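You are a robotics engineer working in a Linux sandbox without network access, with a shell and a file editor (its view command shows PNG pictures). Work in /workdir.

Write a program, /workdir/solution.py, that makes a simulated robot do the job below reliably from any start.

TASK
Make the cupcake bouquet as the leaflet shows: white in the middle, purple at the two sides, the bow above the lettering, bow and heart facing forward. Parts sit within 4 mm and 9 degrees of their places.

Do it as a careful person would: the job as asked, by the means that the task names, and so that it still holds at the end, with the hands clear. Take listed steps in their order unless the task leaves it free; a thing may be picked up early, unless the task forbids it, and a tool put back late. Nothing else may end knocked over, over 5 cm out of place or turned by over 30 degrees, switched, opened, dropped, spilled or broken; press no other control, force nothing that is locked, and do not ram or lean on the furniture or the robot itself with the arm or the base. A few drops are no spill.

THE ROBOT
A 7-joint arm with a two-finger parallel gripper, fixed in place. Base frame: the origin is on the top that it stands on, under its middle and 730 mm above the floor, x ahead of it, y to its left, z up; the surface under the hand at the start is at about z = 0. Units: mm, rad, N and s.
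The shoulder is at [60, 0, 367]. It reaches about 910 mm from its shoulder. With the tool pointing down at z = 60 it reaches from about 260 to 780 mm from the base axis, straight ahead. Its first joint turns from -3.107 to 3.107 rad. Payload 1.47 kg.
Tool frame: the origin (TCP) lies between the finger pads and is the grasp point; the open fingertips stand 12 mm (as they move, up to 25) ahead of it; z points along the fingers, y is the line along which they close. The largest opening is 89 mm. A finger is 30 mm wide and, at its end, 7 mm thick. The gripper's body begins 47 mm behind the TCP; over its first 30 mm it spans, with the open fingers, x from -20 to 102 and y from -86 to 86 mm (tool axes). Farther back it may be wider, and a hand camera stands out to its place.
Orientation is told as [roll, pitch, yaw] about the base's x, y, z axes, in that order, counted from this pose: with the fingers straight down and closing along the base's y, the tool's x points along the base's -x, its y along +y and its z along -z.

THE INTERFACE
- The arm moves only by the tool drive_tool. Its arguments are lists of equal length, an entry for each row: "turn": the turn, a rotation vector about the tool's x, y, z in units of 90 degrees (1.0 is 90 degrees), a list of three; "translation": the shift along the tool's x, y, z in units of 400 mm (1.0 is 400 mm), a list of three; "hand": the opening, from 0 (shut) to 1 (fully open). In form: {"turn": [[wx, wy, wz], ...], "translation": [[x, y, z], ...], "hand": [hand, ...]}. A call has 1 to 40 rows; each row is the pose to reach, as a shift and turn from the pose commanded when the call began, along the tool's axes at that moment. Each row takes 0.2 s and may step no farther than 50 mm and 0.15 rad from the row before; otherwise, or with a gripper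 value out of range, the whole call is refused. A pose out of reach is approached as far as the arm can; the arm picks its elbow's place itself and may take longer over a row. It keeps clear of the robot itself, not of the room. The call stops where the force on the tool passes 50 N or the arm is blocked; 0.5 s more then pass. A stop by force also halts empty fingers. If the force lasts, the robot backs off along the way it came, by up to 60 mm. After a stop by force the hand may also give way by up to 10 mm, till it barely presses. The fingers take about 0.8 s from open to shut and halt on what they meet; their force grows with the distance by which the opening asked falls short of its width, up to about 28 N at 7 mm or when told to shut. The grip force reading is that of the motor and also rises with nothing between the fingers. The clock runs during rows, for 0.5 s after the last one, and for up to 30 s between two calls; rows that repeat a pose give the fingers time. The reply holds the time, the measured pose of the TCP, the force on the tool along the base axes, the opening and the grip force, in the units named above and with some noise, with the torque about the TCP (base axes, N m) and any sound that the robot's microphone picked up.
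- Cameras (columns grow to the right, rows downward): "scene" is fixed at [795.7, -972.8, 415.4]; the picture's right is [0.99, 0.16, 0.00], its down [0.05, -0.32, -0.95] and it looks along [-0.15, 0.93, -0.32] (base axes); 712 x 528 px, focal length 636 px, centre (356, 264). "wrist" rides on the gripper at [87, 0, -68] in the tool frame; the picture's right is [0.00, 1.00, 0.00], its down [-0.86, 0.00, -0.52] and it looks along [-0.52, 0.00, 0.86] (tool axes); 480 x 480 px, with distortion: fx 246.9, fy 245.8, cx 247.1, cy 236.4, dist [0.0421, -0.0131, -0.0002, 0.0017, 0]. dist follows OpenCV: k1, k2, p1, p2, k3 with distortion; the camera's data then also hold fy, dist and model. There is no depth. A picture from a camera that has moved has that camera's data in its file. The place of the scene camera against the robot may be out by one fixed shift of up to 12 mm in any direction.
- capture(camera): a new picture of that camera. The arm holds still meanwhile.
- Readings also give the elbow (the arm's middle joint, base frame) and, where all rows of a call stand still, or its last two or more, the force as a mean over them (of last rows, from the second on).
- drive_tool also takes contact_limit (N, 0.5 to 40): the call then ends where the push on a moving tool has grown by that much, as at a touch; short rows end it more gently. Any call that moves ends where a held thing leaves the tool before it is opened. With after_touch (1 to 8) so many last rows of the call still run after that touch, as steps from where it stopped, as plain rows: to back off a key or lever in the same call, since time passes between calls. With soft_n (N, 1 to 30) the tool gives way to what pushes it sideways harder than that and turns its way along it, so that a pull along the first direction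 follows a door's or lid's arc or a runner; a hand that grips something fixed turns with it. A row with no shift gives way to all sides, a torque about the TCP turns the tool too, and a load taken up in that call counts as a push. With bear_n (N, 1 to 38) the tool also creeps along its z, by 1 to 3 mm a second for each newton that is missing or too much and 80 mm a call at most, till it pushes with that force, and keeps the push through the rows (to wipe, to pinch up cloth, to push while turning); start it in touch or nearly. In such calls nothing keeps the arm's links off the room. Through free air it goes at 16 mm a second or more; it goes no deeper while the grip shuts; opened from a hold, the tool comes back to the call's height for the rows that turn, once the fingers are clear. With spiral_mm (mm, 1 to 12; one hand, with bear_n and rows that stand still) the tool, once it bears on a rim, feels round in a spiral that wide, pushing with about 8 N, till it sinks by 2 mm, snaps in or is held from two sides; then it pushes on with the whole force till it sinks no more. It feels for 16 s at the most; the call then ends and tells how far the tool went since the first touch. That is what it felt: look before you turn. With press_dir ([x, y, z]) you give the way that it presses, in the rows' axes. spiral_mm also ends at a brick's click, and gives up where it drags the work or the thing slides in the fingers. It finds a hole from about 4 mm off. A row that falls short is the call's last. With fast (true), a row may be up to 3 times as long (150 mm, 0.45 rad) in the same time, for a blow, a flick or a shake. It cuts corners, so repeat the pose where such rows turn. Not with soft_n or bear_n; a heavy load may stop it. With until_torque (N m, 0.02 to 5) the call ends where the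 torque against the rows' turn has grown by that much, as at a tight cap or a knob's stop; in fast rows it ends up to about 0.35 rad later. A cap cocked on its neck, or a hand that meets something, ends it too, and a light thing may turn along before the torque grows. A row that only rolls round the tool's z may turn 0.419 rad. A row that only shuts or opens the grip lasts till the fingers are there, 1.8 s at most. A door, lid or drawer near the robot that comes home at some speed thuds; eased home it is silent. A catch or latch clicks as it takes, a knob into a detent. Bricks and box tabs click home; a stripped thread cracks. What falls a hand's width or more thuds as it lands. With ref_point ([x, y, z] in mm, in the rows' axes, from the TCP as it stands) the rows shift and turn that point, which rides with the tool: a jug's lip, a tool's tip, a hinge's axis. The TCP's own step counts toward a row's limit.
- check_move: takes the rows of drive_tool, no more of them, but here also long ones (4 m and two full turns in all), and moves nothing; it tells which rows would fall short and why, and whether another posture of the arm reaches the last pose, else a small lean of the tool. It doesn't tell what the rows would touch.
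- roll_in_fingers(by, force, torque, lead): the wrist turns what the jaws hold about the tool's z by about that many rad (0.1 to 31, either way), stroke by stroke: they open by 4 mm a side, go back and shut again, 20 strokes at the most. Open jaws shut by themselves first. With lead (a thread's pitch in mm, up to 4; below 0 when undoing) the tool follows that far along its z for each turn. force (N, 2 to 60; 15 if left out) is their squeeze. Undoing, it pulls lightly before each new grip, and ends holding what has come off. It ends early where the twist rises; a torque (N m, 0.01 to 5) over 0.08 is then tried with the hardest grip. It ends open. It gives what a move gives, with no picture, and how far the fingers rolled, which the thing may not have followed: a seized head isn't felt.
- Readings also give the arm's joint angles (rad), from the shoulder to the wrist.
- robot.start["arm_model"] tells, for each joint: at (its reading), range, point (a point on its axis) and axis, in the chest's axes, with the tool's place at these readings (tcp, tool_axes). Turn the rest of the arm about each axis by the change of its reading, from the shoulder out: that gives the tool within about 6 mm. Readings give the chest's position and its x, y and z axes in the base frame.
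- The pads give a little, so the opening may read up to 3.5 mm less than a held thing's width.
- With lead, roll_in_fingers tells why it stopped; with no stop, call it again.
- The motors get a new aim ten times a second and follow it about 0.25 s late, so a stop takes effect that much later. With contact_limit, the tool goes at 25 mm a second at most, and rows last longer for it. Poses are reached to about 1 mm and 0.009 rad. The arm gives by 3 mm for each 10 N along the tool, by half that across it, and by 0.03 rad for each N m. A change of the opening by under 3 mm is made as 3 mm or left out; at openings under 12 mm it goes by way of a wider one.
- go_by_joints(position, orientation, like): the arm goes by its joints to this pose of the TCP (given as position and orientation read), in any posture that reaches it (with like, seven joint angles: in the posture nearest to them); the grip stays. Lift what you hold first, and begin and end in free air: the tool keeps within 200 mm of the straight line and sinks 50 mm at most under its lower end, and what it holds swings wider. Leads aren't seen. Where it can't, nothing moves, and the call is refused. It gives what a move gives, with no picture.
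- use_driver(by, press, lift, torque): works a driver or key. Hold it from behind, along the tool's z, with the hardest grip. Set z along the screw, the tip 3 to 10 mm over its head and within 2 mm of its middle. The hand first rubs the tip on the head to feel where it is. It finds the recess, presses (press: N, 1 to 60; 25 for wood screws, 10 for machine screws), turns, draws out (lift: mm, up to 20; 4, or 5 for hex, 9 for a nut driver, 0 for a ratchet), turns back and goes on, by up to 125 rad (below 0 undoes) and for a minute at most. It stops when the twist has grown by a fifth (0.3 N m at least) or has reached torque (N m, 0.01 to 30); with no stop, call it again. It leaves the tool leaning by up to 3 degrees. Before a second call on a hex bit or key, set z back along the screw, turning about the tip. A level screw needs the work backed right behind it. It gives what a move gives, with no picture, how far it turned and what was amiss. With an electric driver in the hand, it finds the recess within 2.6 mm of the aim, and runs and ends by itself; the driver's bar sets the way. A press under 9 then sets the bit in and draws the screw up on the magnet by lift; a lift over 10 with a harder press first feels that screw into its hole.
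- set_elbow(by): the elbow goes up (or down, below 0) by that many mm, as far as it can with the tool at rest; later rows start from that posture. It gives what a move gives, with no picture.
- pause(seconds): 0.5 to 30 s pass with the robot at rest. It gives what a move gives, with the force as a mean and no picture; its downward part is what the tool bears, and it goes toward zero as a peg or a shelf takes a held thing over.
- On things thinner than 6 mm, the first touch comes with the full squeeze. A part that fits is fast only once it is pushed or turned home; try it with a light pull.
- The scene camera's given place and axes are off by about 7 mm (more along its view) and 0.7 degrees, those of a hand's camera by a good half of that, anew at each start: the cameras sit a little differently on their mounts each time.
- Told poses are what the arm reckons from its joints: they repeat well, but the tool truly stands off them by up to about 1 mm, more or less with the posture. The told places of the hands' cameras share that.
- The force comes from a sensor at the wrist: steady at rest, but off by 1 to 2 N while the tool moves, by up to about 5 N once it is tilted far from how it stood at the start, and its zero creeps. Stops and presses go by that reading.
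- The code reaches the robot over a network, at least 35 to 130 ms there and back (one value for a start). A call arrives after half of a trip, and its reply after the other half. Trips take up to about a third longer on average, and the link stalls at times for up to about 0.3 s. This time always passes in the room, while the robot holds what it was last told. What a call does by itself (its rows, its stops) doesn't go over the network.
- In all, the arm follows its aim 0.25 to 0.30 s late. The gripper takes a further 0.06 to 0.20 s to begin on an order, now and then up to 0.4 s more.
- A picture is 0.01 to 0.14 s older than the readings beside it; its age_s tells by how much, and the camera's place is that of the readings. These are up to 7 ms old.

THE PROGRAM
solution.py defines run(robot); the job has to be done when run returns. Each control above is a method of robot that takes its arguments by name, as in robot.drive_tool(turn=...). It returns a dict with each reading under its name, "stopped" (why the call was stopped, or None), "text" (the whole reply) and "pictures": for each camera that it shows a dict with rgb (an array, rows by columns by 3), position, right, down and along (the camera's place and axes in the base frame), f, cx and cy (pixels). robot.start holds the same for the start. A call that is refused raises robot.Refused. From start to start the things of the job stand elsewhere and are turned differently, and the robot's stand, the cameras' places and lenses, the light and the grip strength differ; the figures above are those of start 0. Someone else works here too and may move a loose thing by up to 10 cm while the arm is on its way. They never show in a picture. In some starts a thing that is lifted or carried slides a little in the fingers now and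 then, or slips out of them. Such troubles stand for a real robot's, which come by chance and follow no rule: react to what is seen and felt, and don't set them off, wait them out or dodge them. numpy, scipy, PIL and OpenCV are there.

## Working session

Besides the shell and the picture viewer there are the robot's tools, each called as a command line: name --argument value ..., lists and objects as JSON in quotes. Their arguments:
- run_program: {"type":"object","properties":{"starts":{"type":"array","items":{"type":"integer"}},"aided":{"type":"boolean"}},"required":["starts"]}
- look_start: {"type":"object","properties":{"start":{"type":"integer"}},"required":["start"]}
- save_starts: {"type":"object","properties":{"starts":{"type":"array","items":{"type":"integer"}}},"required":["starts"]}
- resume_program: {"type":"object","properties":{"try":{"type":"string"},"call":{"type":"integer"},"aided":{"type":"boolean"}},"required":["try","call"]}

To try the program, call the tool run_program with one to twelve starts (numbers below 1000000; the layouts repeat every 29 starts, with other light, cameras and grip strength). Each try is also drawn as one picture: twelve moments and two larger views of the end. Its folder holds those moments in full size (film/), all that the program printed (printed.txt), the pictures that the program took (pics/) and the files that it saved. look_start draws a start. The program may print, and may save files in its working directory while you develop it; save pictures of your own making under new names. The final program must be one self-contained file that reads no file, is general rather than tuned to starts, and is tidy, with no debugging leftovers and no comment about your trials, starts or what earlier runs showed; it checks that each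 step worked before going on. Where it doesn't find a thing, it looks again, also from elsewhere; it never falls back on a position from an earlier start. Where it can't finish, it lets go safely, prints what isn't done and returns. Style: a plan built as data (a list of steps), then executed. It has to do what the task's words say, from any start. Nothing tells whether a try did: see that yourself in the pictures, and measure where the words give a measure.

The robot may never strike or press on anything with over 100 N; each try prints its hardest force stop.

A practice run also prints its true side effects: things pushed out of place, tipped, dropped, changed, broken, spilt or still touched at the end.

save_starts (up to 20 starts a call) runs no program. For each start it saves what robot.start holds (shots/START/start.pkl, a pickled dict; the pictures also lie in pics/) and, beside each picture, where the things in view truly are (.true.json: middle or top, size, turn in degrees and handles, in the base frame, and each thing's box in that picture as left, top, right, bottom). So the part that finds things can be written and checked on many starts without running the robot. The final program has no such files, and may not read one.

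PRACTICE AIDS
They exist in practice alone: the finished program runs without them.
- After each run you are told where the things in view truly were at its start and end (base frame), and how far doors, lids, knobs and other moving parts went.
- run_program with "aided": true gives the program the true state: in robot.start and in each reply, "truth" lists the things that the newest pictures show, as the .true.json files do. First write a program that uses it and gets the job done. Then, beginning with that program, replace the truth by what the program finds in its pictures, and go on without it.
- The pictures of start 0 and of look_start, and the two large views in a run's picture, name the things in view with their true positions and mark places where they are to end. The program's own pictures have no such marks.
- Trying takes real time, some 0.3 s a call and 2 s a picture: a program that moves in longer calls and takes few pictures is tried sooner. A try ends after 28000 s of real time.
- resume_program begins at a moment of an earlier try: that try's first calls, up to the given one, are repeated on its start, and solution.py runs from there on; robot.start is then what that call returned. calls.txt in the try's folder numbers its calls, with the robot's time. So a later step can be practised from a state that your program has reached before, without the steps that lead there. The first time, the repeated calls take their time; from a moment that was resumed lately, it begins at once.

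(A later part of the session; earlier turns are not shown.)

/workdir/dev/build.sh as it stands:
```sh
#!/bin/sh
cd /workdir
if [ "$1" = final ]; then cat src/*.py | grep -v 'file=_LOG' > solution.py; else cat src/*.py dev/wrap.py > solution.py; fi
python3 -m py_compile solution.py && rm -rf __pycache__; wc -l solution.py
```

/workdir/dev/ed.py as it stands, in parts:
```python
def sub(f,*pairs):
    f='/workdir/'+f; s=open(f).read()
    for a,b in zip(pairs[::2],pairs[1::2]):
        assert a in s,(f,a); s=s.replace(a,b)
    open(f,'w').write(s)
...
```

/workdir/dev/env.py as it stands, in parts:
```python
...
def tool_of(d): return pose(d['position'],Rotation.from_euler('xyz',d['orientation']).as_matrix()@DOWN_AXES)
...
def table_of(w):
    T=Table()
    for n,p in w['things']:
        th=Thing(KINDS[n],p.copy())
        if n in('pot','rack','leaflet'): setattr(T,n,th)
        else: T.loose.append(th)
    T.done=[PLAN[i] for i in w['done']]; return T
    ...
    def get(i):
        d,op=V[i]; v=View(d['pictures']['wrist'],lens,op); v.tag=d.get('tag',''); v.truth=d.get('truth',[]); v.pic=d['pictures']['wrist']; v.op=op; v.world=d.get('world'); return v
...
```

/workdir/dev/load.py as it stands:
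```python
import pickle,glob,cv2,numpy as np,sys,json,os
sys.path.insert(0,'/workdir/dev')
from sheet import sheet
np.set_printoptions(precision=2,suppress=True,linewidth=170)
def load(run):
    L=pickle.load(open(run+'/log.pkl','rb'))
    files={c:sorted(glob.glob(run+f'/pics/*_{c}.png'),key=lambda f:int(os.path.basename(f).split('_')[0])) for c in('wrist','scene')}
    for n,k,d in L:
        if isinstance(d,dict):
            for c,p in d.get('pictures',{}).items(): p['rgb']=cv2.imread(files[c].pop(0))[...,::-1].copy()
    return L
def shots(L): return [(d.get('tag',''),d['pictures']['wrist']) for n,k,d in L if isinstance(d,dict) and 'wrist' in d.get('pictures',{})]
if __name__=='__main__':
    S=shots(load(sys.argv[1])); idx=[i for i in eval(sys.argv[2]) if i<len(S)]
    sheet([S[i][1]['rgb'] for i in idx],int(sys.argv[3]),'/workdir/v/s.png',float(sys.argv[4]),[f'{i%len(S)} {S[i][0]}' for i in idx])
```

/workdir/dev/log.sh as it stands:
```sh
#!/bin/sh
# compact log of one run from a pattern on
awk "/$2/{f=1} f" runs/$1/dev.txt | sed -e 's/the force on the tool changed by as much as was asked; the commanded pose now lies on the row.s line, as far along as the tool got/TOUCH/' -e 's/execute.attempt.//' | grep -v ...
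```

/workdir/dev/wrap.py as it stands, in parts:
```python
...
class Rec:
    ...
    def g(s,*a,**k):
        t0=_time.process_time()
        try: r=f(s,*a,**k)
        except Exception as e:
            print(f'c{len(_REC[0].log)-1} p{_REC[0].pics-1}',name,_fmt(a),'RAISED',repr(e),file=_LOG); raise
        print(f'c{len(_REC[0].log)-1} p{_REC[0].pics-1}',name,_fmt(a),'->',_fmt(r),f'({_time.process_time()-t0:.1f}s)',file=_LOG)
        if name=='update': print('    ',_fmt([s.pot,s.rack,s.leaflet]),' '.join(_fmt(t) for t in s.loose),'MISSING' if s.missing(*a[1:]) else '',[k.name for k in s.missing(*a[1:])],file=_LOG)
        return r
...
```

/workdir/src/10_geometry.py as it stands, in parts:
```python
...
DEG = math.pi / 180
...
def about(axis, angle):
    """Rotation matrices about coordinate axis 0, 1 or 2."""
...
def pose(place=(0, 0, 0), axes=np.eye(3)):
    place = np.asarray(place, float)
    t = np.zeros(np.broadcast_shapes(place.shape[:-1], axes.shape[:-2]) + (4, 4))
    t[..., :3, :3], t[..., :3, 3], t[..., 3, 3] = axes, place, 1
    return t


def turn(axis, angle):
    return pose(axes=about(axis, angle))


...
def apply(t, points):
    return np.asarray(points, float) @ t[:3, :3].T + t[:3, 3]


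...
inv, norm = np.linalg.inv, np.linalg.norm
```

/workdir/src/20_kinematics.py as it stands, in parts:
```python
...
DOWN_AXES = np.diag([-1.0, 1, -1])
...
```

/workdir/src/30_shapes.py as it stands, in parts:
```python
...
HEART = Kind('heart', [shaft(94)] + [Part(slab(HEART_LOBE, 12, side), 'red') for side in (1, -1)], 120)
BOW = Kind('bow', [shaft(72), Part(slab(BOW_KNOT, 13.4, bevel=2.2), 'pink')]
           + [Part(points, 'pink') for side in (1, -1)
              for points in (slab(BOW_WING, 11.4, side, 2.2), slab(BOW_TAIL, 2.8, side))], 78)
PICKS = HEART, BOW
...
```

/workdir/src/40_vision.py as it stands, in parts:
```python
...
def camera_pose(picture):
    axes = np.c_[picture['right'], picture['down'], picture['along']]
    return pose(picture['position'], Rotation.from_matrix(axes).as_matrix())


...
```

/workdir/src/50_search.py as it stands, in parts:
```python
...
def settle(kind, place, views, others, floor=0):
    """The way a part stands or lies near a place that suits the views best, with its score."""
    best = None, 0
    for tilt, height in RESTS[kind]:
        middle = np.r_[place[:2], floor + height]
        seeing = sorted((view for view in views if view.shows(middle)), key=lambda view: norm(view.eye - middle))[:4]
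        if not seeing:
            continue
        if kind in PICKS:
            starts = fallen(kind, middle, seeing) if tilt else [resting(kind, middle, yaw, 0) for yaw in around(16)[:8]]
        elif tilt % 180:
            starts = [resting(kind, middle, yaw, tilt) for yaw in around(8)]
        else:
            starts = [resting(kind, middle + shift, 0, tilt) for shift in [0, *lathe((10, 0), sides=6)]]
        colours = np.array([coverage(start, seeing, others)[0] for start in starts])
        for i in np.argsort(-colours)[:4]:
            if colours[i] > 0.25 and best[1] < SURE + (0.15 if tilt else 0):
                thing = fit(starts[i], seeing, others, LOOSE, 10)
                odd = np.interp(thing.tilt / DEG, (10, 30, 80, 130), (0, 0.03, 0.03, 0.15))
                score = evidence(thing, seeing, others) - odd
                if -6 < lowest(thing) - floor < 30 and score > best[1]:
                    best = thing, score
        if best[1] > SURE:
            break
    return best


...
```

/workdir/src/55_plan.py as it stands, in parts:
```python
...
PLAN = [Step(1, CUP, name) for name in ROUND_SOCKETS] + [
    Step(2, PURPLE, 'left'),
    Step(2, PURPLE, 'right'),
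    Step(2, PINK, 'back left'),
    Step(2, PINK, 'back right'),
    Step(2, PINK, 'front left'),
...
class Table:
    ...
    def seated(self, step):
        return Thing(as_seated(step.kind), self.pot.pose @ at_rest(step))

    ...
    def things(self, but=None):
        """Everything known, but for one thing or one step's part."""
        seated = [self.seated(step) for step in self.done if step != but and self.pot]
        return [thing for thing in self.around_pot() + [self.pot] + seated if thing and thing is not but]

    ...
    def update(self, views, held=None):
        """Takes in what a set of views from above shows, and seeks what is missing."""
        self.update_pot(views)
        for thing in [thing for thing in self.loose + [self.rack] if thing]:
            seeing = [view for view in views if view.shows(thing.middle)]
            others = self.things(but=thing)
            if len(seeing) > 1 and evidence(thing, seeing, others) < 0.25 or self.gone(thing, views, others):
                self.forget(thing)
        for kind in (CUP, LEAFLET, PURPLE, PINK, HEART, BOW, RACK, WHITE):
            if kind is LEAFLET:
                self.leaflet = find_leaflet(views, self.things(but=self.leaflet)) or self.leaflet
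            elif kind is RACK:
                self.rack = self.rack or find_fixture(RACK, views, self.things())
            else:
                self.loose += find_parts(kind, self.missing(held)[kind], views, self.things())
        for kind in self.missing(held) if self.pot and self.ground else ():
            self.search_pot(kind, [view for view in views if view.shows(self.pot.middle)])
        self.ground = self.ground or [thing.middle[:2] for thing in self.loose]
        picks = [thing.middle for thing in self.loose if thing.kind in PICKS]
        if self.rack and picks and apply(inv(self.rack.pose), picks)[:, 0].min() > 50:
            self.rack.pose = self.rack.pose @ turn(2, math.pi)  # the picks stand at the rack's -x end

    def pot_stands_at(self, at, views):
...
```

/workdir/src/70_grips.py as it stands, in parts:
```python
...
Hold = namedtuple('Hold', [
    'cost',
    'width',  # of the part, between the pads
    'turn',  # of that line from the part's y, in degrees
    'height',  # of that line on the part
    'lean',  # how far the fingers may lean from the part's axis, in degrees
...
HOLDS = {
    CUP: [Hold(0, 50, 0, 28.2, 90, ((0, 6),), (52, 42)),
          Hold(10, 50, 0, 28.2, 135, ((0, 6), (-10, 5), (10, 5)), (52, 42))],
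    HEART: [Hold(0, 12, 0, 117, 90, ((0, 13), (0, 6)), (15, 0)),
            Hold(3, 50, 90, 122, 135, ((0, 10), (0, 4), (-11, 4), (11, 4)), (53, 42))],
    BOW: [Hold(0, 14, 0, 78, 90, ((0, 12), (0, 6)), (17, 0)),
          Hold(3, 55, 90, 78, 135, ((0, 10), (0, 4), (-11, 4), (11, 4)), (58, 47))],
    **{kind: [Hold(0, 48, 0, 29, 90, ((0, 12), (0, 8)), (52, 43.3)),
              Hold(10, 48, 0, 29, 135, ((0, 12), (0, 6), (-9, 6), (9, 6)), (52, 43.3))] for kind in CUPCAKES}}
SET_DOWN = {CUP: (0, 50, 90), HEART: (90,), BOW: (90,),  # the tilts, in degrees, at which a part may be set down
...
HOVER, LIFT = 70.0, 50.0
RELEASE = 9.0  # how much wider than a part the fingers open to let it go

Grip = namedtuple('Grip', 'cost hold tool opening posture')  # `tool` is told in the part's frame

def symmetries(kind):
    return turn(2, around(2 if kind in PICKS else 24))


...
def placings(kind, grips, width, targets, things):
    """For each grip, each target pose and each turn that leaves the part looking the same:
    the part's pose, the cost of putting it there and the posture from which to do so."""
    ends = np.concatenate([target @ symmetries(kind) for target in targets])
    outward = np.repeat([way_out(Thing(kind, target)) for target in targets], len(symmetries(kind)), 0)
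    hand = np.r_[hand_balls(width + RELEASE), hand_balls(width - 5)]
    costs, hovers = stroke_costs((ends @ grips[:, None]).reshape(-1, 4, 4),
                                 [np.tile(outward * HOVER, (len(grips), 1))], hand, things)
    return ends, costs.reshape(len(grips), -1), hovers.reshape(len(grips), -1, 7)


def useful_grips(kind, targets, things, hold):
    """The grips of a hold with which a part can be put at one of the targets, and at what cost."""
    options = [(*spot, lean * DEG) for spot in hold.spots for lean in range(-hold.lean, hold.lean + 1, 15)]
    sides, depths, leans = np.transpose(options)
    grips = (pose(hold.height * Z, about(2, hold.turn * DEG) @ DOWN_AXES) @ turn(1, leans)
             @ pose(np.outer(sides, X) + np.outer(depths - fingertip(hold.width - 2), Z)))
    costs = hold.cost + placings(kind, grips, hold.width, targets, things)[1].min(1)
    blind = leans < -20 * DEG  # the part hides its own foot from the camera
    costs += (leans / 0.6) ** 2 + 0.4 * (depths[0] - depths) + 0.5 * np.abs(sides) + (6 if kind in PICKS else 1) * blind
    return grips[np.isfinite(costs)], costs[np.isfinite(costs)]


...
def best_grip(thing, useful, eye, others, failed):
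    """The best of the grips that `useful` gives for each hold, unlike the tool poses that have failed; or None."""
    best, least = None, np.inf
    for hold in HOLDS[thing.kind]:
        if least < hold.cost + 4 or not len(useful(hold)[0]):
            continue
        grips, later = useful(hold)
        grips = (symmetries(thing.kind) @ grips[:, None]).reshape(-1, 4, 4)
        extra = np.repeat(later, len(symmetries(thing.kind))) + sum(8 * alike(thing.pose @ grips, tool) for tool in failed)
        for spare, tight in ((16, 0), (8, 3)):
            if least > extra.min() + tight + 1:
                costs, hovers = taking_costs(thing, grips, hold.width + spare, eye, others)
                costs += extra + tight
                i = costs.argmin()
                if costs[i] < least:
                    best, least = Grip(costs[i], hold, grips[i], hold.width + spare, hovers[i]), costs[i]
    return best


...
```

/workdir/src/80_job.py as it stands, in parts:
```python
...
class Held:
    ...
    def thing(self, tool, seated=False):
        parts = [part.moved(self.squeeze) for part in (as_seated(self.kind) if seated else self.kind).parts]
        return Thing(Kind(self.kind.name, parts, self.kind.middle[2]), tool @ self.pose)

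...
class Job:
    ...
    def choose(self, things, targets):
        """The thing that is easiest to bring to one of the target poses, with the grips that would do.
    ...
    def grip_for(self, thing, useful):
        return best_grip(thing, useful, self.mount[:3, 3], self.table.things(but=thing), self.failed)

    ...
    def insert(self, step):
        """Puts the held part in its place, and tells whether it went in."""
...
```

View /workdir/v/s.png

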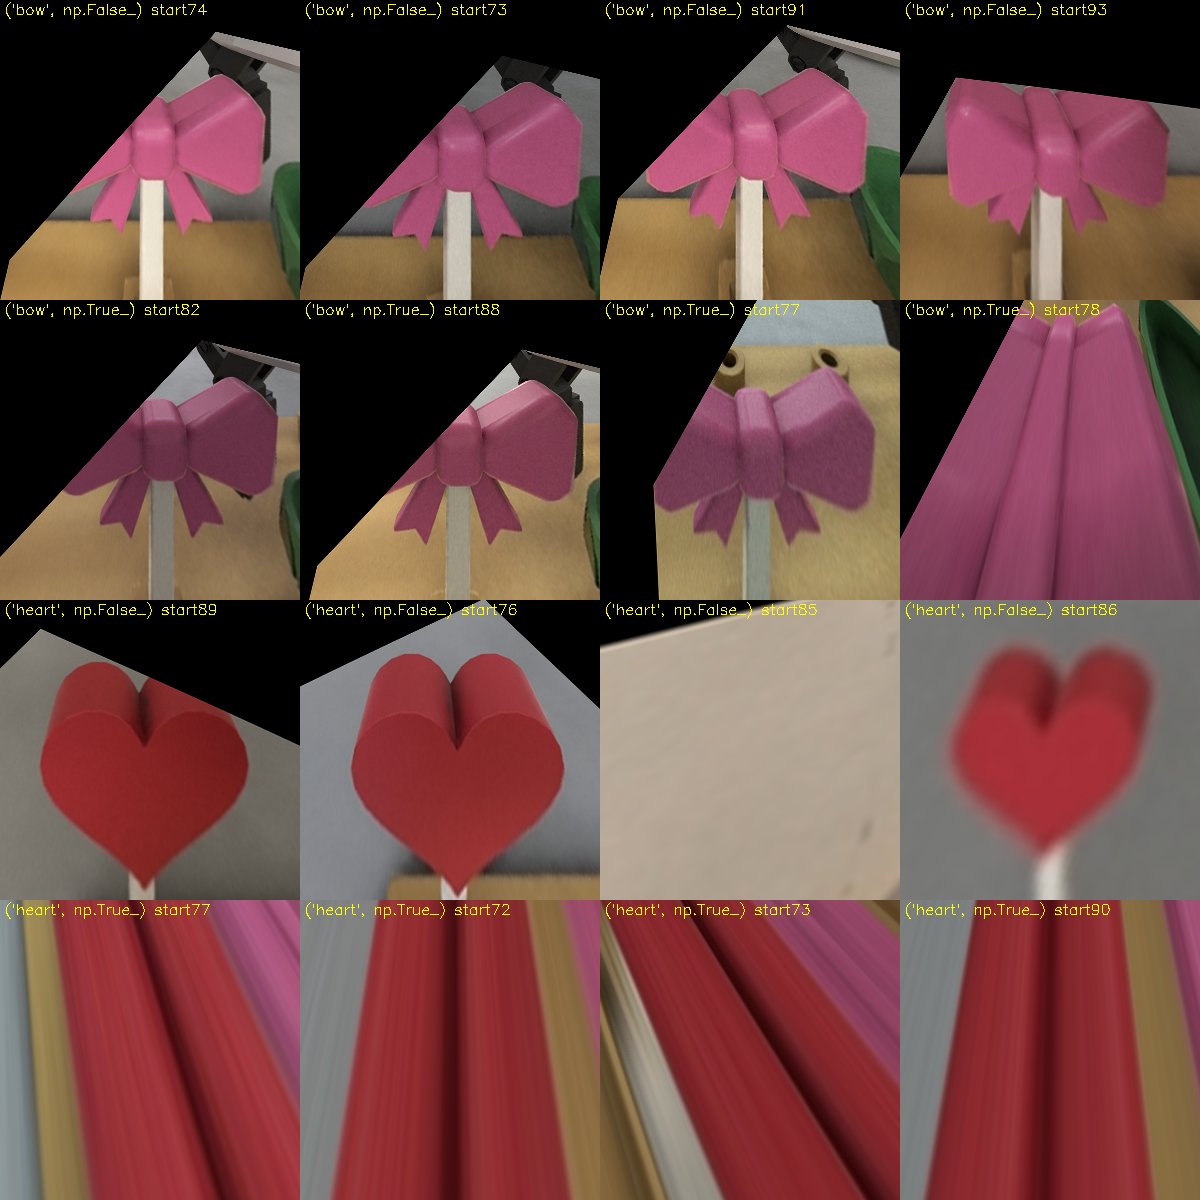

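```bash
cd /workdir && cat dev/ed.py; cat > dev/f2.py <<'E'
from env import *
# grips chosen for the picks in logged worlds
seen=set()
for run in sorted(sum([glob.glob('runs/'+a+'*') for a in sys.argv[1:]],[]),key=lambda r:int(r.split('start')[1])%29):
    lay=int(run.split('start')[1])%29
    if lay in seen: continue
    seen.add(lay); L=pickle.load(open(run+'/log.pkl','rb')); d=L[0][2]; out=[]
    for n_done,kind in ((14,HEART),(15,BOW)):
        W=[e['world'] for n,k,e in L if n=='capture' and e.get('world') and len(e['world']['done'])==n_done and not e['world']['held']]
        J=Job.__new__(Job); J.table=T=table_of(W[0]); J.failed=[]; J.mount=inv(tool_of(d))@camera_pose(d['pictures']['wrist'])
        th=[t for t in T.loose if t.kind is kind]
        if th[0].pose[:3,0]@T.rack.pose[:3,0]<0: th[0].pose=th[0].pose@turn(2,math.pi)
        tg=[T.seated(PLAN[n_done]).pose]; c=J.choose(th,tg); g=J.grip_for(th[0],c.useful)
        ends,(cs,),(hv,)=placings(kind,g.tool[None],g.hold.width,tg,T.things(but=th[0]))
        out.append(f'{kind.name} cost {g.cost:5.1f} w{g.hold.width} lean {math.asin(-g.tool[2,0])/DEG:4.0f} place {cs.round(1)}')
    print(lay,*out)
E
python3 dev/f2.py 045 047 053
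```

```text
def sub(f,*pairs):
    f='/workdir/'+f; s=open(f).read()
    for a,b in zip(pairs[::2],pairs[1::2]):
        assert a in s,(f,a); s=s.replace(a,b)
    open(f,'w').write(s)
def between(f,a,b,new):
    f='/workdir/'+f; s=open(f).read(); i=s.index(a); j=s.index(b,i) if b else len(s); open(f,'w').write(s[:i]+new+s[j:])
0 heart cost   1.3 w12 lean   -0 place [0.7 0.5] bow cost   2.3 w14 lean   15 place [1.4 2.8]
1 heart cost   1.2 w12 lean  -15 place [0.6 2.3] bow cost   2.7 w14 lean   15 place [1.8 8.9]
2 heart cost   5.2 w12 lean  -45 place [3.6 2. ] bow cost   2.7 w14 lean  -30 place [1.7 1.3]
3 heart cost   2.1 w12 lean  -30 place [0.9 1.1] bow cost   2.4 w14 lean   15 place [4.3 1.5]
4 heart cost   1.3 w12 lean  -15 place [0.8 1.5] bow cost   3.9 w14 lean  -15 place [inf 3.2]
5 heart cost   1.2 w12 lean  -15 place [0.7 0.6] bow cost   2.5 w14 lean  -15 place [4.7 1.9]
6 heart cost   2.2 w12 lean  -30 place [0.8 1.3] bow cost   3.4 w14 lean  -15 place [inf 2.8]
7 heart cost   2.7 w12 lean  -30 place [1.5 1.5] bow cost   2.5 w14 lean   -0 place [2.1 2. ]Traceback (most recent call last):
  File "/workdir/dev/f2.py", line 12, in <module>
    if th[0].pose[:3,0]@T.rack.pose[:3,0]<0: th[0].pose=th[0].pose@turn(2,math.pi)
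       ~~^^^
IndexError: list index out of range
```

```bash
cd /workdir && sed -i "s/and not e\['world'\]\['held'\]\]/and not e['world']['held'] and kind.name in dict(e['world']['things'])]/" dev/f2.py && python3 dev/f2.py 045 047 053 > /tmp/old.txt; grep -n "MISSING\|heart" runs/045_start66/dev.txt | cut -c1-200 | head -12; cp -r src /tmp/src_before_flip
python3 - <<'E'
import sys; sys.path.insert(0,'/workdir/dev')
from ed import *
sub('src/70_grips.py',
'''RELEASE = 9.0  # how much wider than a part the fingers open to let it go
''','''RELEASE = 9.0  # how much wider than a part the fingers open to let it go
BACK_TO_FRONT = 20  # the cost of turning a pick round; its two faces look alike
''',
'''    return ends, costs.reshape(len(grips), -1), hovers.reshape(len(grips), -1, 7)
''','''    if kind in PICKS:
        costs[1::2] += BACK_TO_FRONT
    return ends, costs.reshape(len(grips), -1), hovers.reshape(len(grips), -1, 7)
''',
'''    options = [(*spot, lean * DEG) for spot in hold.spots for lean in range(-hold.lean, hold.lean + 1, 15)]
    sides, depths, leans = np.transpose(options)
    grips = (pose(hold.height * Z, about(2, hold.turn * DEG) @ DOWN_AXES) @ turn(1, leans)
''','''    options = [(*spot, turned * DEG, lean * DEG) for spot in hold.spots for turned in hold.turns
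               for lean in range(-hold.lean, hold.lean + 1, 15)]
    sides, depths, turns, leans = np.transpose(options)
    grips = (pose(hold.height * Z, about(2, turns) @ DOWN_AXES) @ turn(1, leans)
''',
"""    'turn',  # of that line from the part's y, in degrees""","""    'turns',  # of that line from the part's y, in degrees""",
'Hold(0, 50, 0,','Hold(0, 50, [0],','Hold(10, 50, 0,','Hold(10, 50, [0],','Hold(0, 48, 0,','Hold(0, 48, [0],','Hold(10, 48, 0,','Hold(10, 48, [0],',
'Hold(0, 12, 0,','Hold(0, 12, [0, 180],','Hold(0, 14, 0,','Hold(0, 14, [0, 180],','Hold(3, 50, 90,','Hold(3, 50, [90, 270],','Hold(3, 55, 90,','Hold(3, 55, [90, 270],',
'''    best, least = None, np.inf
''','''    best, least = None, np.inf
    spins = symmetries(thing.kind)[:1 if thing.kind in PICKS else None]
''',
'''        grips = (symmetries(thing.kind) @ grips[:, None]).reshape(-1, 4, 4)
        extra = np.repeat(later, len(symmetries(thing.kind))) + sum(''','''        grips = (spins @ grips[:, None]).reshape(-1, 4, 4)
        extra = np.repeat(later, len(spins)) + sum(''')
sub('src/55_plan.py',
'''        picks = [thing.middle for thing in self.loose if thing.kind in PICKS]
        if self.rack and picks and apply(inv(self.rack.pose), picks)[:, 0].min() > 50:
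            self.rack.pose = self.rack.pose @ turn(2, math.pi)  # the picks stand at the rack's -x end
''','''        if self.rack:
            self.orient_rack()

    def orient_rack(self):
        """The picks stand at the rack's -x end, and face the way that it does."""
        picks = [thing for thing in self.loose if thing.kind in PICKS]
        if picks and all(apply(inv(self.rack.pose), pick.middle)[0] > 50 for pick in picks):
            self.rack.pose = self.rack.pose @ turn(2, math.pi)
        for pick in picks:
            if pick.pose[:3, 0] @ self.rack.pose[:3, 0] < 0:
                pick.pose = pick.pose @ turn(2, math.pi)
''')
E
python3 dev/f2.py 045 047 053 > /tmp/new.txt; paste -d'\n' /tmp/old.txt /tmp/new.txt
```

```text
2:     [<pot [397.  106.5  82.9] t0.0> <rack [364.2 438.3   8.1] t0.0> <leaflet [ 683.5 -218.8  130. ] t0.0>] <stem cup [305.3 565.9  38. ] t1.4> <stem cup [ 97.  357.2  31.5] t5.5> <stem cup [251.1 1
275:     [<pot [399.1 106.4  80.2] t0.0> <rack [366.7 439.4   7.8] t0.1> <leaflet [ 683.5 -218.8  130. ] t0.0>] <heart [385.8 586.2 129.3] t0.4> <white cupcake [ 182.7 -106.    34.8] t9.0> <pink cupca
331:c420 p126 sight [<heart [386.4 587.4 128. ] t0.1> [V]] -> 0.87 (0.1s)
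332:c420 p126 approach [<heart [386.4 587.4 128. ] t0.1> <functools._lru_cache_wrapper object at 0x7f9cd3310930>] -> [[1.07 [0 12 0 117 90 [[0 13] [0 6]] [15 0]] T[  0.    0.  128.9] 28 [ 1.07  0.82 -
333:c423 p127 sight [<heart [386.3 588.4 127.9] t0.2> [V V]] -> 0.86 (0.2s)
336:c429 p128 take [<heart [386.3 588.4 127.9] t0.2> <functools._lru_cache_wrapper object at 0x7f9cd3310930>] -> None (0.4s)
340:c432 p129 locate_seat [heart@back [V]] -> T[332.2 115.8  75.2] (0.1s)
344:c434 p130 locate_seat [heart@back [V V]] -> T[332.5 115.8  75.2] (0.1s)
350:c441 p131 insert [heart@back] -> True (0.3s)
351:   seat heart back 1 score 0.78 tilt 1.4 1.4 [-2.1   1.1   1.09] 
352:c442 p132 check_seat [heart@back [V]] -> None (0.0s)
353:c442 p132 attempt [heart@back] -> None (0.8s)
0 heart cost   1.3 w12 lean   -0 place [0.7 0.5] bow cost   2.3 w14 lean   15 place [1.4 2.8]

1 heart cost   1.2 w12 lean  -15 place [0.6 2.3] bow cost   2.7 w14 lean   15 place [1.8 8.9]

2 heart cost   5.2 w12 lean  -45 place [3.6 2. ] bow cost   2.7 w14 lean  -30 place [1.7 1.3]

3 heart cost   2.1 w12 lean  -30 place [0.9 1.1] bow cost   2.4 w14 lean   15 place [4.3 1.5]

4 heart cost   1.3 w12 lean  -15 place [0.8 1.5] bow cost   3.9 w14 lean  -15 place [inf 3.2]

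5 heart cost   1.2 w12 lean  -15 place [0.7 0.6] bow cost   2.5 w14 lean  -15 place [4.7 1.9]

6 heart cost   2.2 w12 lean  -30 place [0.8 1.3] bow cost   3.4 w14 lean  -15 place [inf 2.8]

7 heart cost   2.7 w12 lean  -30 place [1.5 1.5] bow cost   2.5 w14 lean   -0 place [2.1 2. ]

8 heart cost   1.1 w12 lean   -0 place [0.7 0.9] bow cost   1.6 w14 lean   -0 place [1.3 1.2]

9 heart cost   1.4 w12 lean  -15 place [0.8 4.9] bow cost   1.6 w14 lean   -0 place [1.3 1.2]

10 heart cost   4.9 w12 lean  -45 place [1.2 3. ] bow cost   2.7 w14 lean  -30 place [inf 1.4]

11 heart cost   2.1 w12 lean  -30 place [0.8 0.9] bow cost   2.7 w14 lean  -15 place [inf 2.1]

12 heart cost   1.2 w12 lean  -15 place [0.6 0.8] bow cost   1.7 w14 lean   -0 place [1.4 1.3]

13 heart cost   1.2 w12 lean  -15 place [2.5 0.6] bow cost   1.6 w14 lean   -0 place [1.2 1.4]

14 heart cost   2.3 w12 lean  -30 place [0.9 1. ] bow cost   2.7 w14 lean  -15 place [inf  2.]

15 heart cost   1.0 w12 lean   -0 place [0.6 0.6] bow cost   3.2 w14 lean   15 place [2.6 inf]

16 heart cost   1.2 w12 lean  -15 place [0.6 1.7] bow cost   1.9 w14 lean  -15 place [inf 1.2]

17 heart cost   1.2 w12 lean   15 place [1.8 0.5] bow cost   1.9 w14 lean   -0 place [1.4 1.2]

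18 heart cost   2.2 w12 lean  -30 place [1.  0.9] bow cost   1.8 w14 lean   -0 place [1.7 1.5]

19 heart cost   1.3 w12 lean  -15 place [0.8 0.7] bow cost   2.4 w14 lean  -15 place [inf 1.8]

20 heart cost   4.1 w12 lean  -45 place [inf 1.2] bow cost   3.5 w14 lean  -30 place [4.2 2.1]

21 heart cost   2.1 w12 lean  -30 place [0.9 2.6] bow cost   8.2 w14 lean  -60 place [1.8 inf]

22 heart cost   2.2 w12 lean   15 place [9.5 1.2] bow cost   1.6 w14 lean   -0 place [1.3 1.2]

23 heart cost   1.4 w12 lean  -15 place [0.8 3.7] bow cost   1.6 w14 lean   -0 place [1.2 1.3]

24 heart cost   1.2 w12 lean  -15 place [5.  0.6] bow cost   2.6 w14 lean   15 place [inf 1.6]

25 heart cost   1.4 w12 lean   -0 place [0.7 0.6] bow cost   3.5 w14 lean  -30 place [1.6 inf]

26 heart cost   2.1 w12 lean  -30 place [0.9 1.1] bow cost   7.0 w14 lean  -45 place [1.5 inf]

27 heart cost   1.4 w12 lean   15 place [2.8 0.7] bow cost   1.8 w14 lean   15 place [1.2 1.5]

28 heart cost   1.2 w12 lean  -15 place [0.6 0.8] bow cost   2.0 w14 lean   -0 place [inf 1.7]
Traceback (most recent call last):
  File "/workdir/dev/f2.py", line 13, in <module>
    tg=[T.seated(PLAN[n_done]).pose]; c=J.choose(th,tg); g=J.grip_for(th[0],c.useful)
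                                        ~~~~~~~~^^^^^^^
  File "/workdir/src/80_job.py", line 249, in choose
    choices = [Choice(grip.cost, thing, useful) for thing in things if (grip := self.grip_for(thing, useful))]
                                                                                ~~~~~~~~~~~~~^^^^^^^^^^^^^^^
  File "/workdir/src/80_job.py", line 253, in grip_for
    return best_grip(thing, useful, self.mount[:3, 3], self.table.things(but=thing), self.failed)
  File "/workdir/src/70_grips.py", line 133, in best_grip
    if least < hold.cost + 4 or not len(useful(hold)[0]):
                                        ~~~~~~^^^^^^
TypeError: unhashable type: 'list'
```

```bash
cd /workdir && sed -i 's/, \[0\], /, (0,), /; s/\[0, 180\]/(0, 180)/; s/\[90, 270\]/(90, 270)/' src/70_grips.py && sed -n 12,24p src/70_grips.py; python3 dev/f2.py 045 047 053; grep -o "MISSING.*" runs/045_start66/dev.txt; grep -n "RAISED" runs/045_start66/dev.txt | cut -c1-150
```

```text
    'squeeze'])  # the openings to ask for, one after the other
HOLDS = {
    CUP: [Hold(0, 50, (0,), 28.2, 90, ((0, 6),), (52, 42)),
          Hold(10, 50, (0,), 28.2, 135, ((0, 6), (-10, 5), (10, 5)), (52, 42))],
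    HEART: [Hold(0, 12, (0, 180), 117, 90, ((0, 13), (0, 6)), (15, 0)),
            Hold(3, 50, (90, 270), 122, 135, ((0, 10), (0, 4), (-11, 4), (11, 4)), (53, 42))],
    BOW: [Hold(0, 14, (0, 180), 78, 90, ((0, 12), (0, 6)), (17, 0)),
          Hold(3, 55, (90, 270), 78, 135, ((0, 10), (0, 4), (-11, 4), (11, 4)), (58, 47))],
    **{kind: [Hold(0, 48, (0,), 29, 90, ((0, 12), (0, 8)), (52, 43.3)),
              Hold(10, 48, (0,), 29, 135, ((0, 12), (0, 6), (-9, 6), (9, 6)), (52, 43.3))] for kind in CUPCAKES}}
SET_DOWN = {CUP: (0, 50, 90), HEART: (90,), BOW: (90,),  # the tilts, in degrees, at which a part may be set down
            **{kind: (0, 76, 108) for kind in CUPCAKES}}
HOVER, LIFT = 70.0, 50.0
0 heart cost   1.3 w12 lean   -0 place [ 0.5 20.7] bow cost   2.3 w14 lean   15 place [ 1.4 22.8]
1 heart cost   1.2 w12 lean  -15 place [ 0.6 22.3] bow cost   2.7 w14 lean   15 place [ 1.8 28.9]
2 heart cost   6.8 w12 lean  -45 place [ 3.6 22. ] bow cost   3.1 w14 lean  -30 place [ 1.7 21.3]
3 heart cost   2.1 w12 lean  -30 place [ 0.9 21.1] bow cost   3.8 w14 lean  -15 place [3.3 inf]
4 heart cost   1.3 w12 lean  -15 place [ 0.8 21.5] bow cost   9.4 w55 lean  -45 place [3.8 inf]
5 heart cost   1.3 w12 lean  -15 place [ 0.7 20.6] bow cost   5.2 w14 lean   15 place [ 4.2 22.1]
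6 heart cost   2.2 w12 lean  -30 place [ 0.8 21.3] bow cost  14.3 w55 lean   45 place [ 2.7 22.9]
7 heart cost   2.7 w12 lean  -30 place [ 1.5 21.5] bow cost   2.6 w14 lean   -0 place [ 2.1 22. ]
8 heart cost   1.1 w12 lean   -0 place [ 0.7 20.9] bow cost   1.6 w14 lean   -0 place [ 1.3 21.2]
9 heart cost   1.4 w12 lean  -15 place [ 0.8 24.9] bow cost   1.7 w14 lean   -0 place [ 1.3 21.2]
10 heart cost   4.9 w12 lean  -45 place [ 1.2 23. ] bow cost   7.2 w14 lean  -45 place [ 3.2 21.4]
11 heart cost   2.1 w12 lean  -30 place [ 0.8 20.9] bow cost  13.9 w55 lean   45 place [ 2.3 22.8]
12 heart cost   1.2 w12 lean  -15 place [ 0.6 20.8] bow cost   1.8 w14 lean   -0 place [ 1.4 21.3]
13 heart cost   1.9 w12 lean   15 place [ 0.6 20.9] bow cost   1.6 w14 lean   -0 place [ 1.2 21.4]
14 heart cost   2.3 w12 lean  -30 place [ 0.9 21. ] bow cost   9.6 w55 lean  -15 place [ 6. inf]
15 heart cost   1.0 w12 lean   -0 place [ 0.6 20.6] bow cost   3.2 w14 lean   15 place [2.6 inf]
16 heart cost   1.2 w12 lean  -15 place [ 0.6 21.7] bow cost   2.3 w14 lean   -0 place [ 2.  21.9]
17 heart cost   1.6 w12 lean   15 place [ 0.5 21.8] bow cost   2.1 w14 lean   -0 place [ 1.4 21.2]
18 heart cost   2.3 w12 lean  -30 place [ 1.  20.9] bow cost   2.1 w14 lean   -0 place [ 1.7 21.5]
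19 heart cost   1.4 w12 lean  -15 place [ 0.8 20.7] bow cost   3.8 w14 lean   -0 place [ 3.  23.6]
20 heart cost  24.1 w12 lean  -45 place [ inf 21.2] bow cost   5.6 w14 lean  -30 place [ 4.2 22.1]
21 heart cost   2.1 w12 lean  -30 place [ 0.9 22.6] bow cost   8.2 w14 lean  -60 place [1.8 inf]
22 heart cost   9.2 w12 lean  -15 place [ 8.6 21.9] bow cost   1.6 w14 lean   -0 place [ 1.3 21.2]
23 heart cost   1.4 w12 lean  -15 place [ 0.8 23.7] bow cost   1.6 w14 lean   -0 place [ 1.2 21.3]
24 heart cost   2.9 w12 lean  -30 place [ 1.5 21. ] bow cost   4.1 w14 lean   -0 place [ 3.7 24.3]
25 heart cost   1.5 w12 lean   -0 place [ 0.7 20.6] bow cost   3.5 w14 lean  -30 place [1.6 inf]
26 heart cost   2.1 w12 lean  -30 place [ 0.9 21.1] bow cost   7.0 w14 lean  -45 place [1.5 inf]
27 heart cost   1.6 w12 lean  -15 place [ 0.7 25.4] bow cost   1.8 w14 lean   15 place [ 1.2 21.5]
28 heart cost   1.2 w12 lean  -15 place [ 0.6 20.8] bow cost   2.2 w14 lean  -15 place [ 1.6 24.6]
MISSING ['bow']
269:c340 p104 sight [<pink cupcake [184.9 -35.4  33.1] t1.4> [V]] RAISED Lost('the pink cupcake is not where it was')
270:c340 p104 approach [<pink cupcake [184.9 -35.4  33.1] t1.4> <functools._lru_cache_wrapper object at 0x7f9cd3310930>] RAISED Lost('the pink cupcake
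271:c340 p104 take [<pink cupcake [184.9 -35.4  33.1] t1.4> <functools._lru_cache_wrapper object at 0x7f9cd3310930>] RAISED Lost('the pink cupcake is 
272:c340 p104 attempt [pink cupcake@front right] RAISED Lost('the pink cupcake is not where it was')
```

```bash
cd /workdir && dev/build.sh; dev/log.sh 053_start84 "^c27[0-9]" 42 170; echo; dev/log.sh 053_start94 "^c32[0-9]" 22 170
```

```text
1949 solution.py
   pot 0.44 [ 0.02 -0.24  0.27  0.01  0.01  0.05]
273 STOP insert/lower_into/slide stopped in row 10: TOUCH None [-0.1, 0.0, 0.4]
   held 0.33 44.0 1.6 [ 0.53 -0.   -5.75] [ 0.02 11.96  0.07] NOTE
   held 0.25 44.0 1.4 [ 0.15 -0.11  0.18] [ 0.03 -0.04  0.  ] NOTE
   pot 0.5 [ 0.03 -0.47  0.13  0.02  0.01  0.02]
279 STOP insert/lower_into/slide stopped in row 9: TOUCH None [0.5, 0.1, 0.6]
   held 0.34 44.0 1.6 [ 0.28 -0.17  0.34] [0.02 0.44 0.01] NOTE
   held 0.28 44.0 0.9 [ 0.35 -0.07  0.43] [0.02 0.41 0.  ] NOTE
   pot 0.41 [ 0.08 -0.48  0.12  0.01  0.   -0.03]
285 STOP insert/lower_into/slide stopped in row 9: TOUCH None [-0.3, -0.3, 0.8]
   held 0.05 44.0 1.1 [-0.33  0.03 -0.4 ] [-0.  -0.3 -0. ] NOTE
   held 0.25 44.0 1.3 [-3.54 -0.25 -1.35] [-0.    0.79  0.  ] NOTE
   pot 0.49 [ 0.07 -0.58  0.1   0.01  0.    0.01]
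291 STOP insert/lower_into/slide stopped in row 9: TOUCH None [0.3, 0.0, 0.6]
   held 0.21 44.0 1.7 [ 0.04 -0.16  0.04] [0.01 0.41 0.01] NOTE
   held 0.30 44.0 1.4 [ 0.04 -0.29  0.05] [0.01 0.72 0.01] NOTE
   pot 0.44 [ 0.01 -0.57  0.13  0.01  0.01  0.01]
297 STOP insert/lower_into/slide stopped in row 8: TOUCH None [0.1, 0.0, 0.4]
   held 0.21 44.0 1.6 [ 0.11 -0.16  0.15] [-0.    0.6   0.01] NOTE
c300 p97 insert [pink cupcake@back left] -> False (7.3s)
c300 p97 attempt [pink cupcake@back left] RAISED Trouble('the pink cupcake did not go in')
   held 0.27 44.0 1.2 [ 0.08 -0.25  0.1 ] [0.01 0.4  0.  ] NOTE
c306 p98 put_down [[]] -> None (0.4s)
c306 p98 insert [pink cupcake@back left] RAISED Trouble('the pink cupcake needs another grip')
c306 p98 attempt [pink cupcake@back left] RAISED Trouble('the pink cupcake needs another grip')
   grip cost 4.5 w 48 open 64 lean -0 [ 0.13  0.33 -0.05  2.32  0.04  0.49  0.3 ]
c309 p99 sight [<pink cupcake [516.2  36.7  28.3] t0.0> [V]] -> 0.55 (0.6s)
c312 p100 sight [<pink cupcake [515.8  36.8  27.6] t0.1> [V V]] -> 0.56 (1.3s)
   held 0.55 44.4 1.5 [-0.13  0.25 -0.13] [ 0.04 -3.52  0.01] 
   held 0.65 44.4 1.3 [0.32 0.09 0.33] [0.07 1.32 0.01] 
   pot 0.54 [-0.16  0.1   0.04  0.   -0.   -0.01]
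   held 0.55 44.4 1.4 [-0.    0.01  0.  ] [0.09 0.25 0.02] 
   pot 0.46 [-0.2   0.05  0.03  0.   -0.   -0.03]
   held 0.70 44.4 1.8 [-0.21 -0.12 -0.21] [ 0.07 -0.78  0.02] 
c327 p104 insert [pink cupcake@back right] -> True (1.2s)
   seat pink cupcake back right 1 score 0.58 tilt 6.1 6.2 [ 1.41 -0.51  2.  ] 
c328 p105 check_seat [pink cupcake@back right [V]] -> None (0.0s)
   grip cost 2.8 w 48 open 64 lean 15 [-0.29 -0.02  0.11  2.81 -0.23  0.64 -0.3 ]
c332 p106 sight [<pink cupcake [275.1 -71.1  31.9] t0.0> [V]] -> 0.59 (0.6s)
c335 p107 sight [<pink cupcake [273.7 -72.2  29.9] t0.1> [V V]] -> 0.59 (1.2s)
   held 0.63 44.4 1.3 [-0.09  0.17 -0.1 ] [ 0.04 -3.59 -0.01] 
   held 0.70 44.4 2.7 [-0.05  0.09 -0.05] [ 0.08 -1.01 -0.01] 

c321 p98 insert [pink cupcake@front left] -> True (1.1s)
   seat pink cupcake front left 1 score 0.62 tilt 1.4 2.0 [-1.6   0.23  1.84] 
c322 p99 check_seat [pink cupcake@front left [V]] -> None (0.0s)
   grip cost 12.6 w 48 open 64 lean 30 [-0.59 -0.07  0.09  2.9  -0.37  0.76 -0.17]
c326 p100 sight [<pink cupcake [ 157.2 -126.2   31.5] t0.0> [V]] -> 0.59 (0.5s)
   grip cost 12.3 w 48 open 64 lean 30 [-1.64  0.03  0.43  2.79  0.22  0.83  0.17]
c329 p101 sight [<pink cupcake [ 158.4 -125.9   32.1] t0.1> [V V]] -> 0.61 (0.2s)
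c333 p101 take [<pink cupcake [ 158.4 -125.9   32.1] t0.1> <functools._lru_cache_wrapper object at 0x7fc55f0cdbc0>] RAISED Trouble('the hand did not get to the pink cupca
c333 p101 attempt [pink cupcake@front right] RAISED Trouble('the hand did not get to the pink cupcake')
   grip cost 6.5 w 48 open 64 lean 30 [-0.12 -0.05 -0.29  2.91 -0.49  0.77 -0.23]
c336 p102 sight [<pink cupcake [ 158.2 -126.2   31.6] t0.0> [V]] -> 0.64 (0.1s)
c339 p103 sight [<pink cupcake [ 156.3 -127.4   30.4] t0.1> [V V]] -> 0.65 (0.2s)
   lift NOTE [20.  0. 42.]
   held 0.60 44.0 1.8 [-0.33  0.03 -0.36] [-0.02  0.55  0.03] 
   held 0.60 44.0 1.9 [-0.21  0.1  -0.21] [-0.04  0.99  0.02] 
c352 p105 put_down [[T[525.6   2.2   0. ]]] -> None (0.5s)
   grip cost 9.9 w 48 open 64 lean 30 [-0.03  0.86  0.05  1.43 -0.03  1.38  0.03]
c355 p106 sight [<pink cupcake [526.4   3.7  27.4] t0.1> [V]] -> 0.64 (0.1s)
c358 p107 sight [<pink cupcake [526.    3.7  26.8] t0.0> [V V]] -> 0.65 (0.2s)
   held 0.76 43.5 1.7 [-0.2   0.07 -0.19] [ 0.11  0.08 -0.06] 
   held 0.78 43.5 2.1 [-0.16  0.01 -0.17] [ 0.05 -0.1  -0.02] 
   pot 0.46 [ 0.55  0.75  0.09  0.03 -0.    0.02]
```

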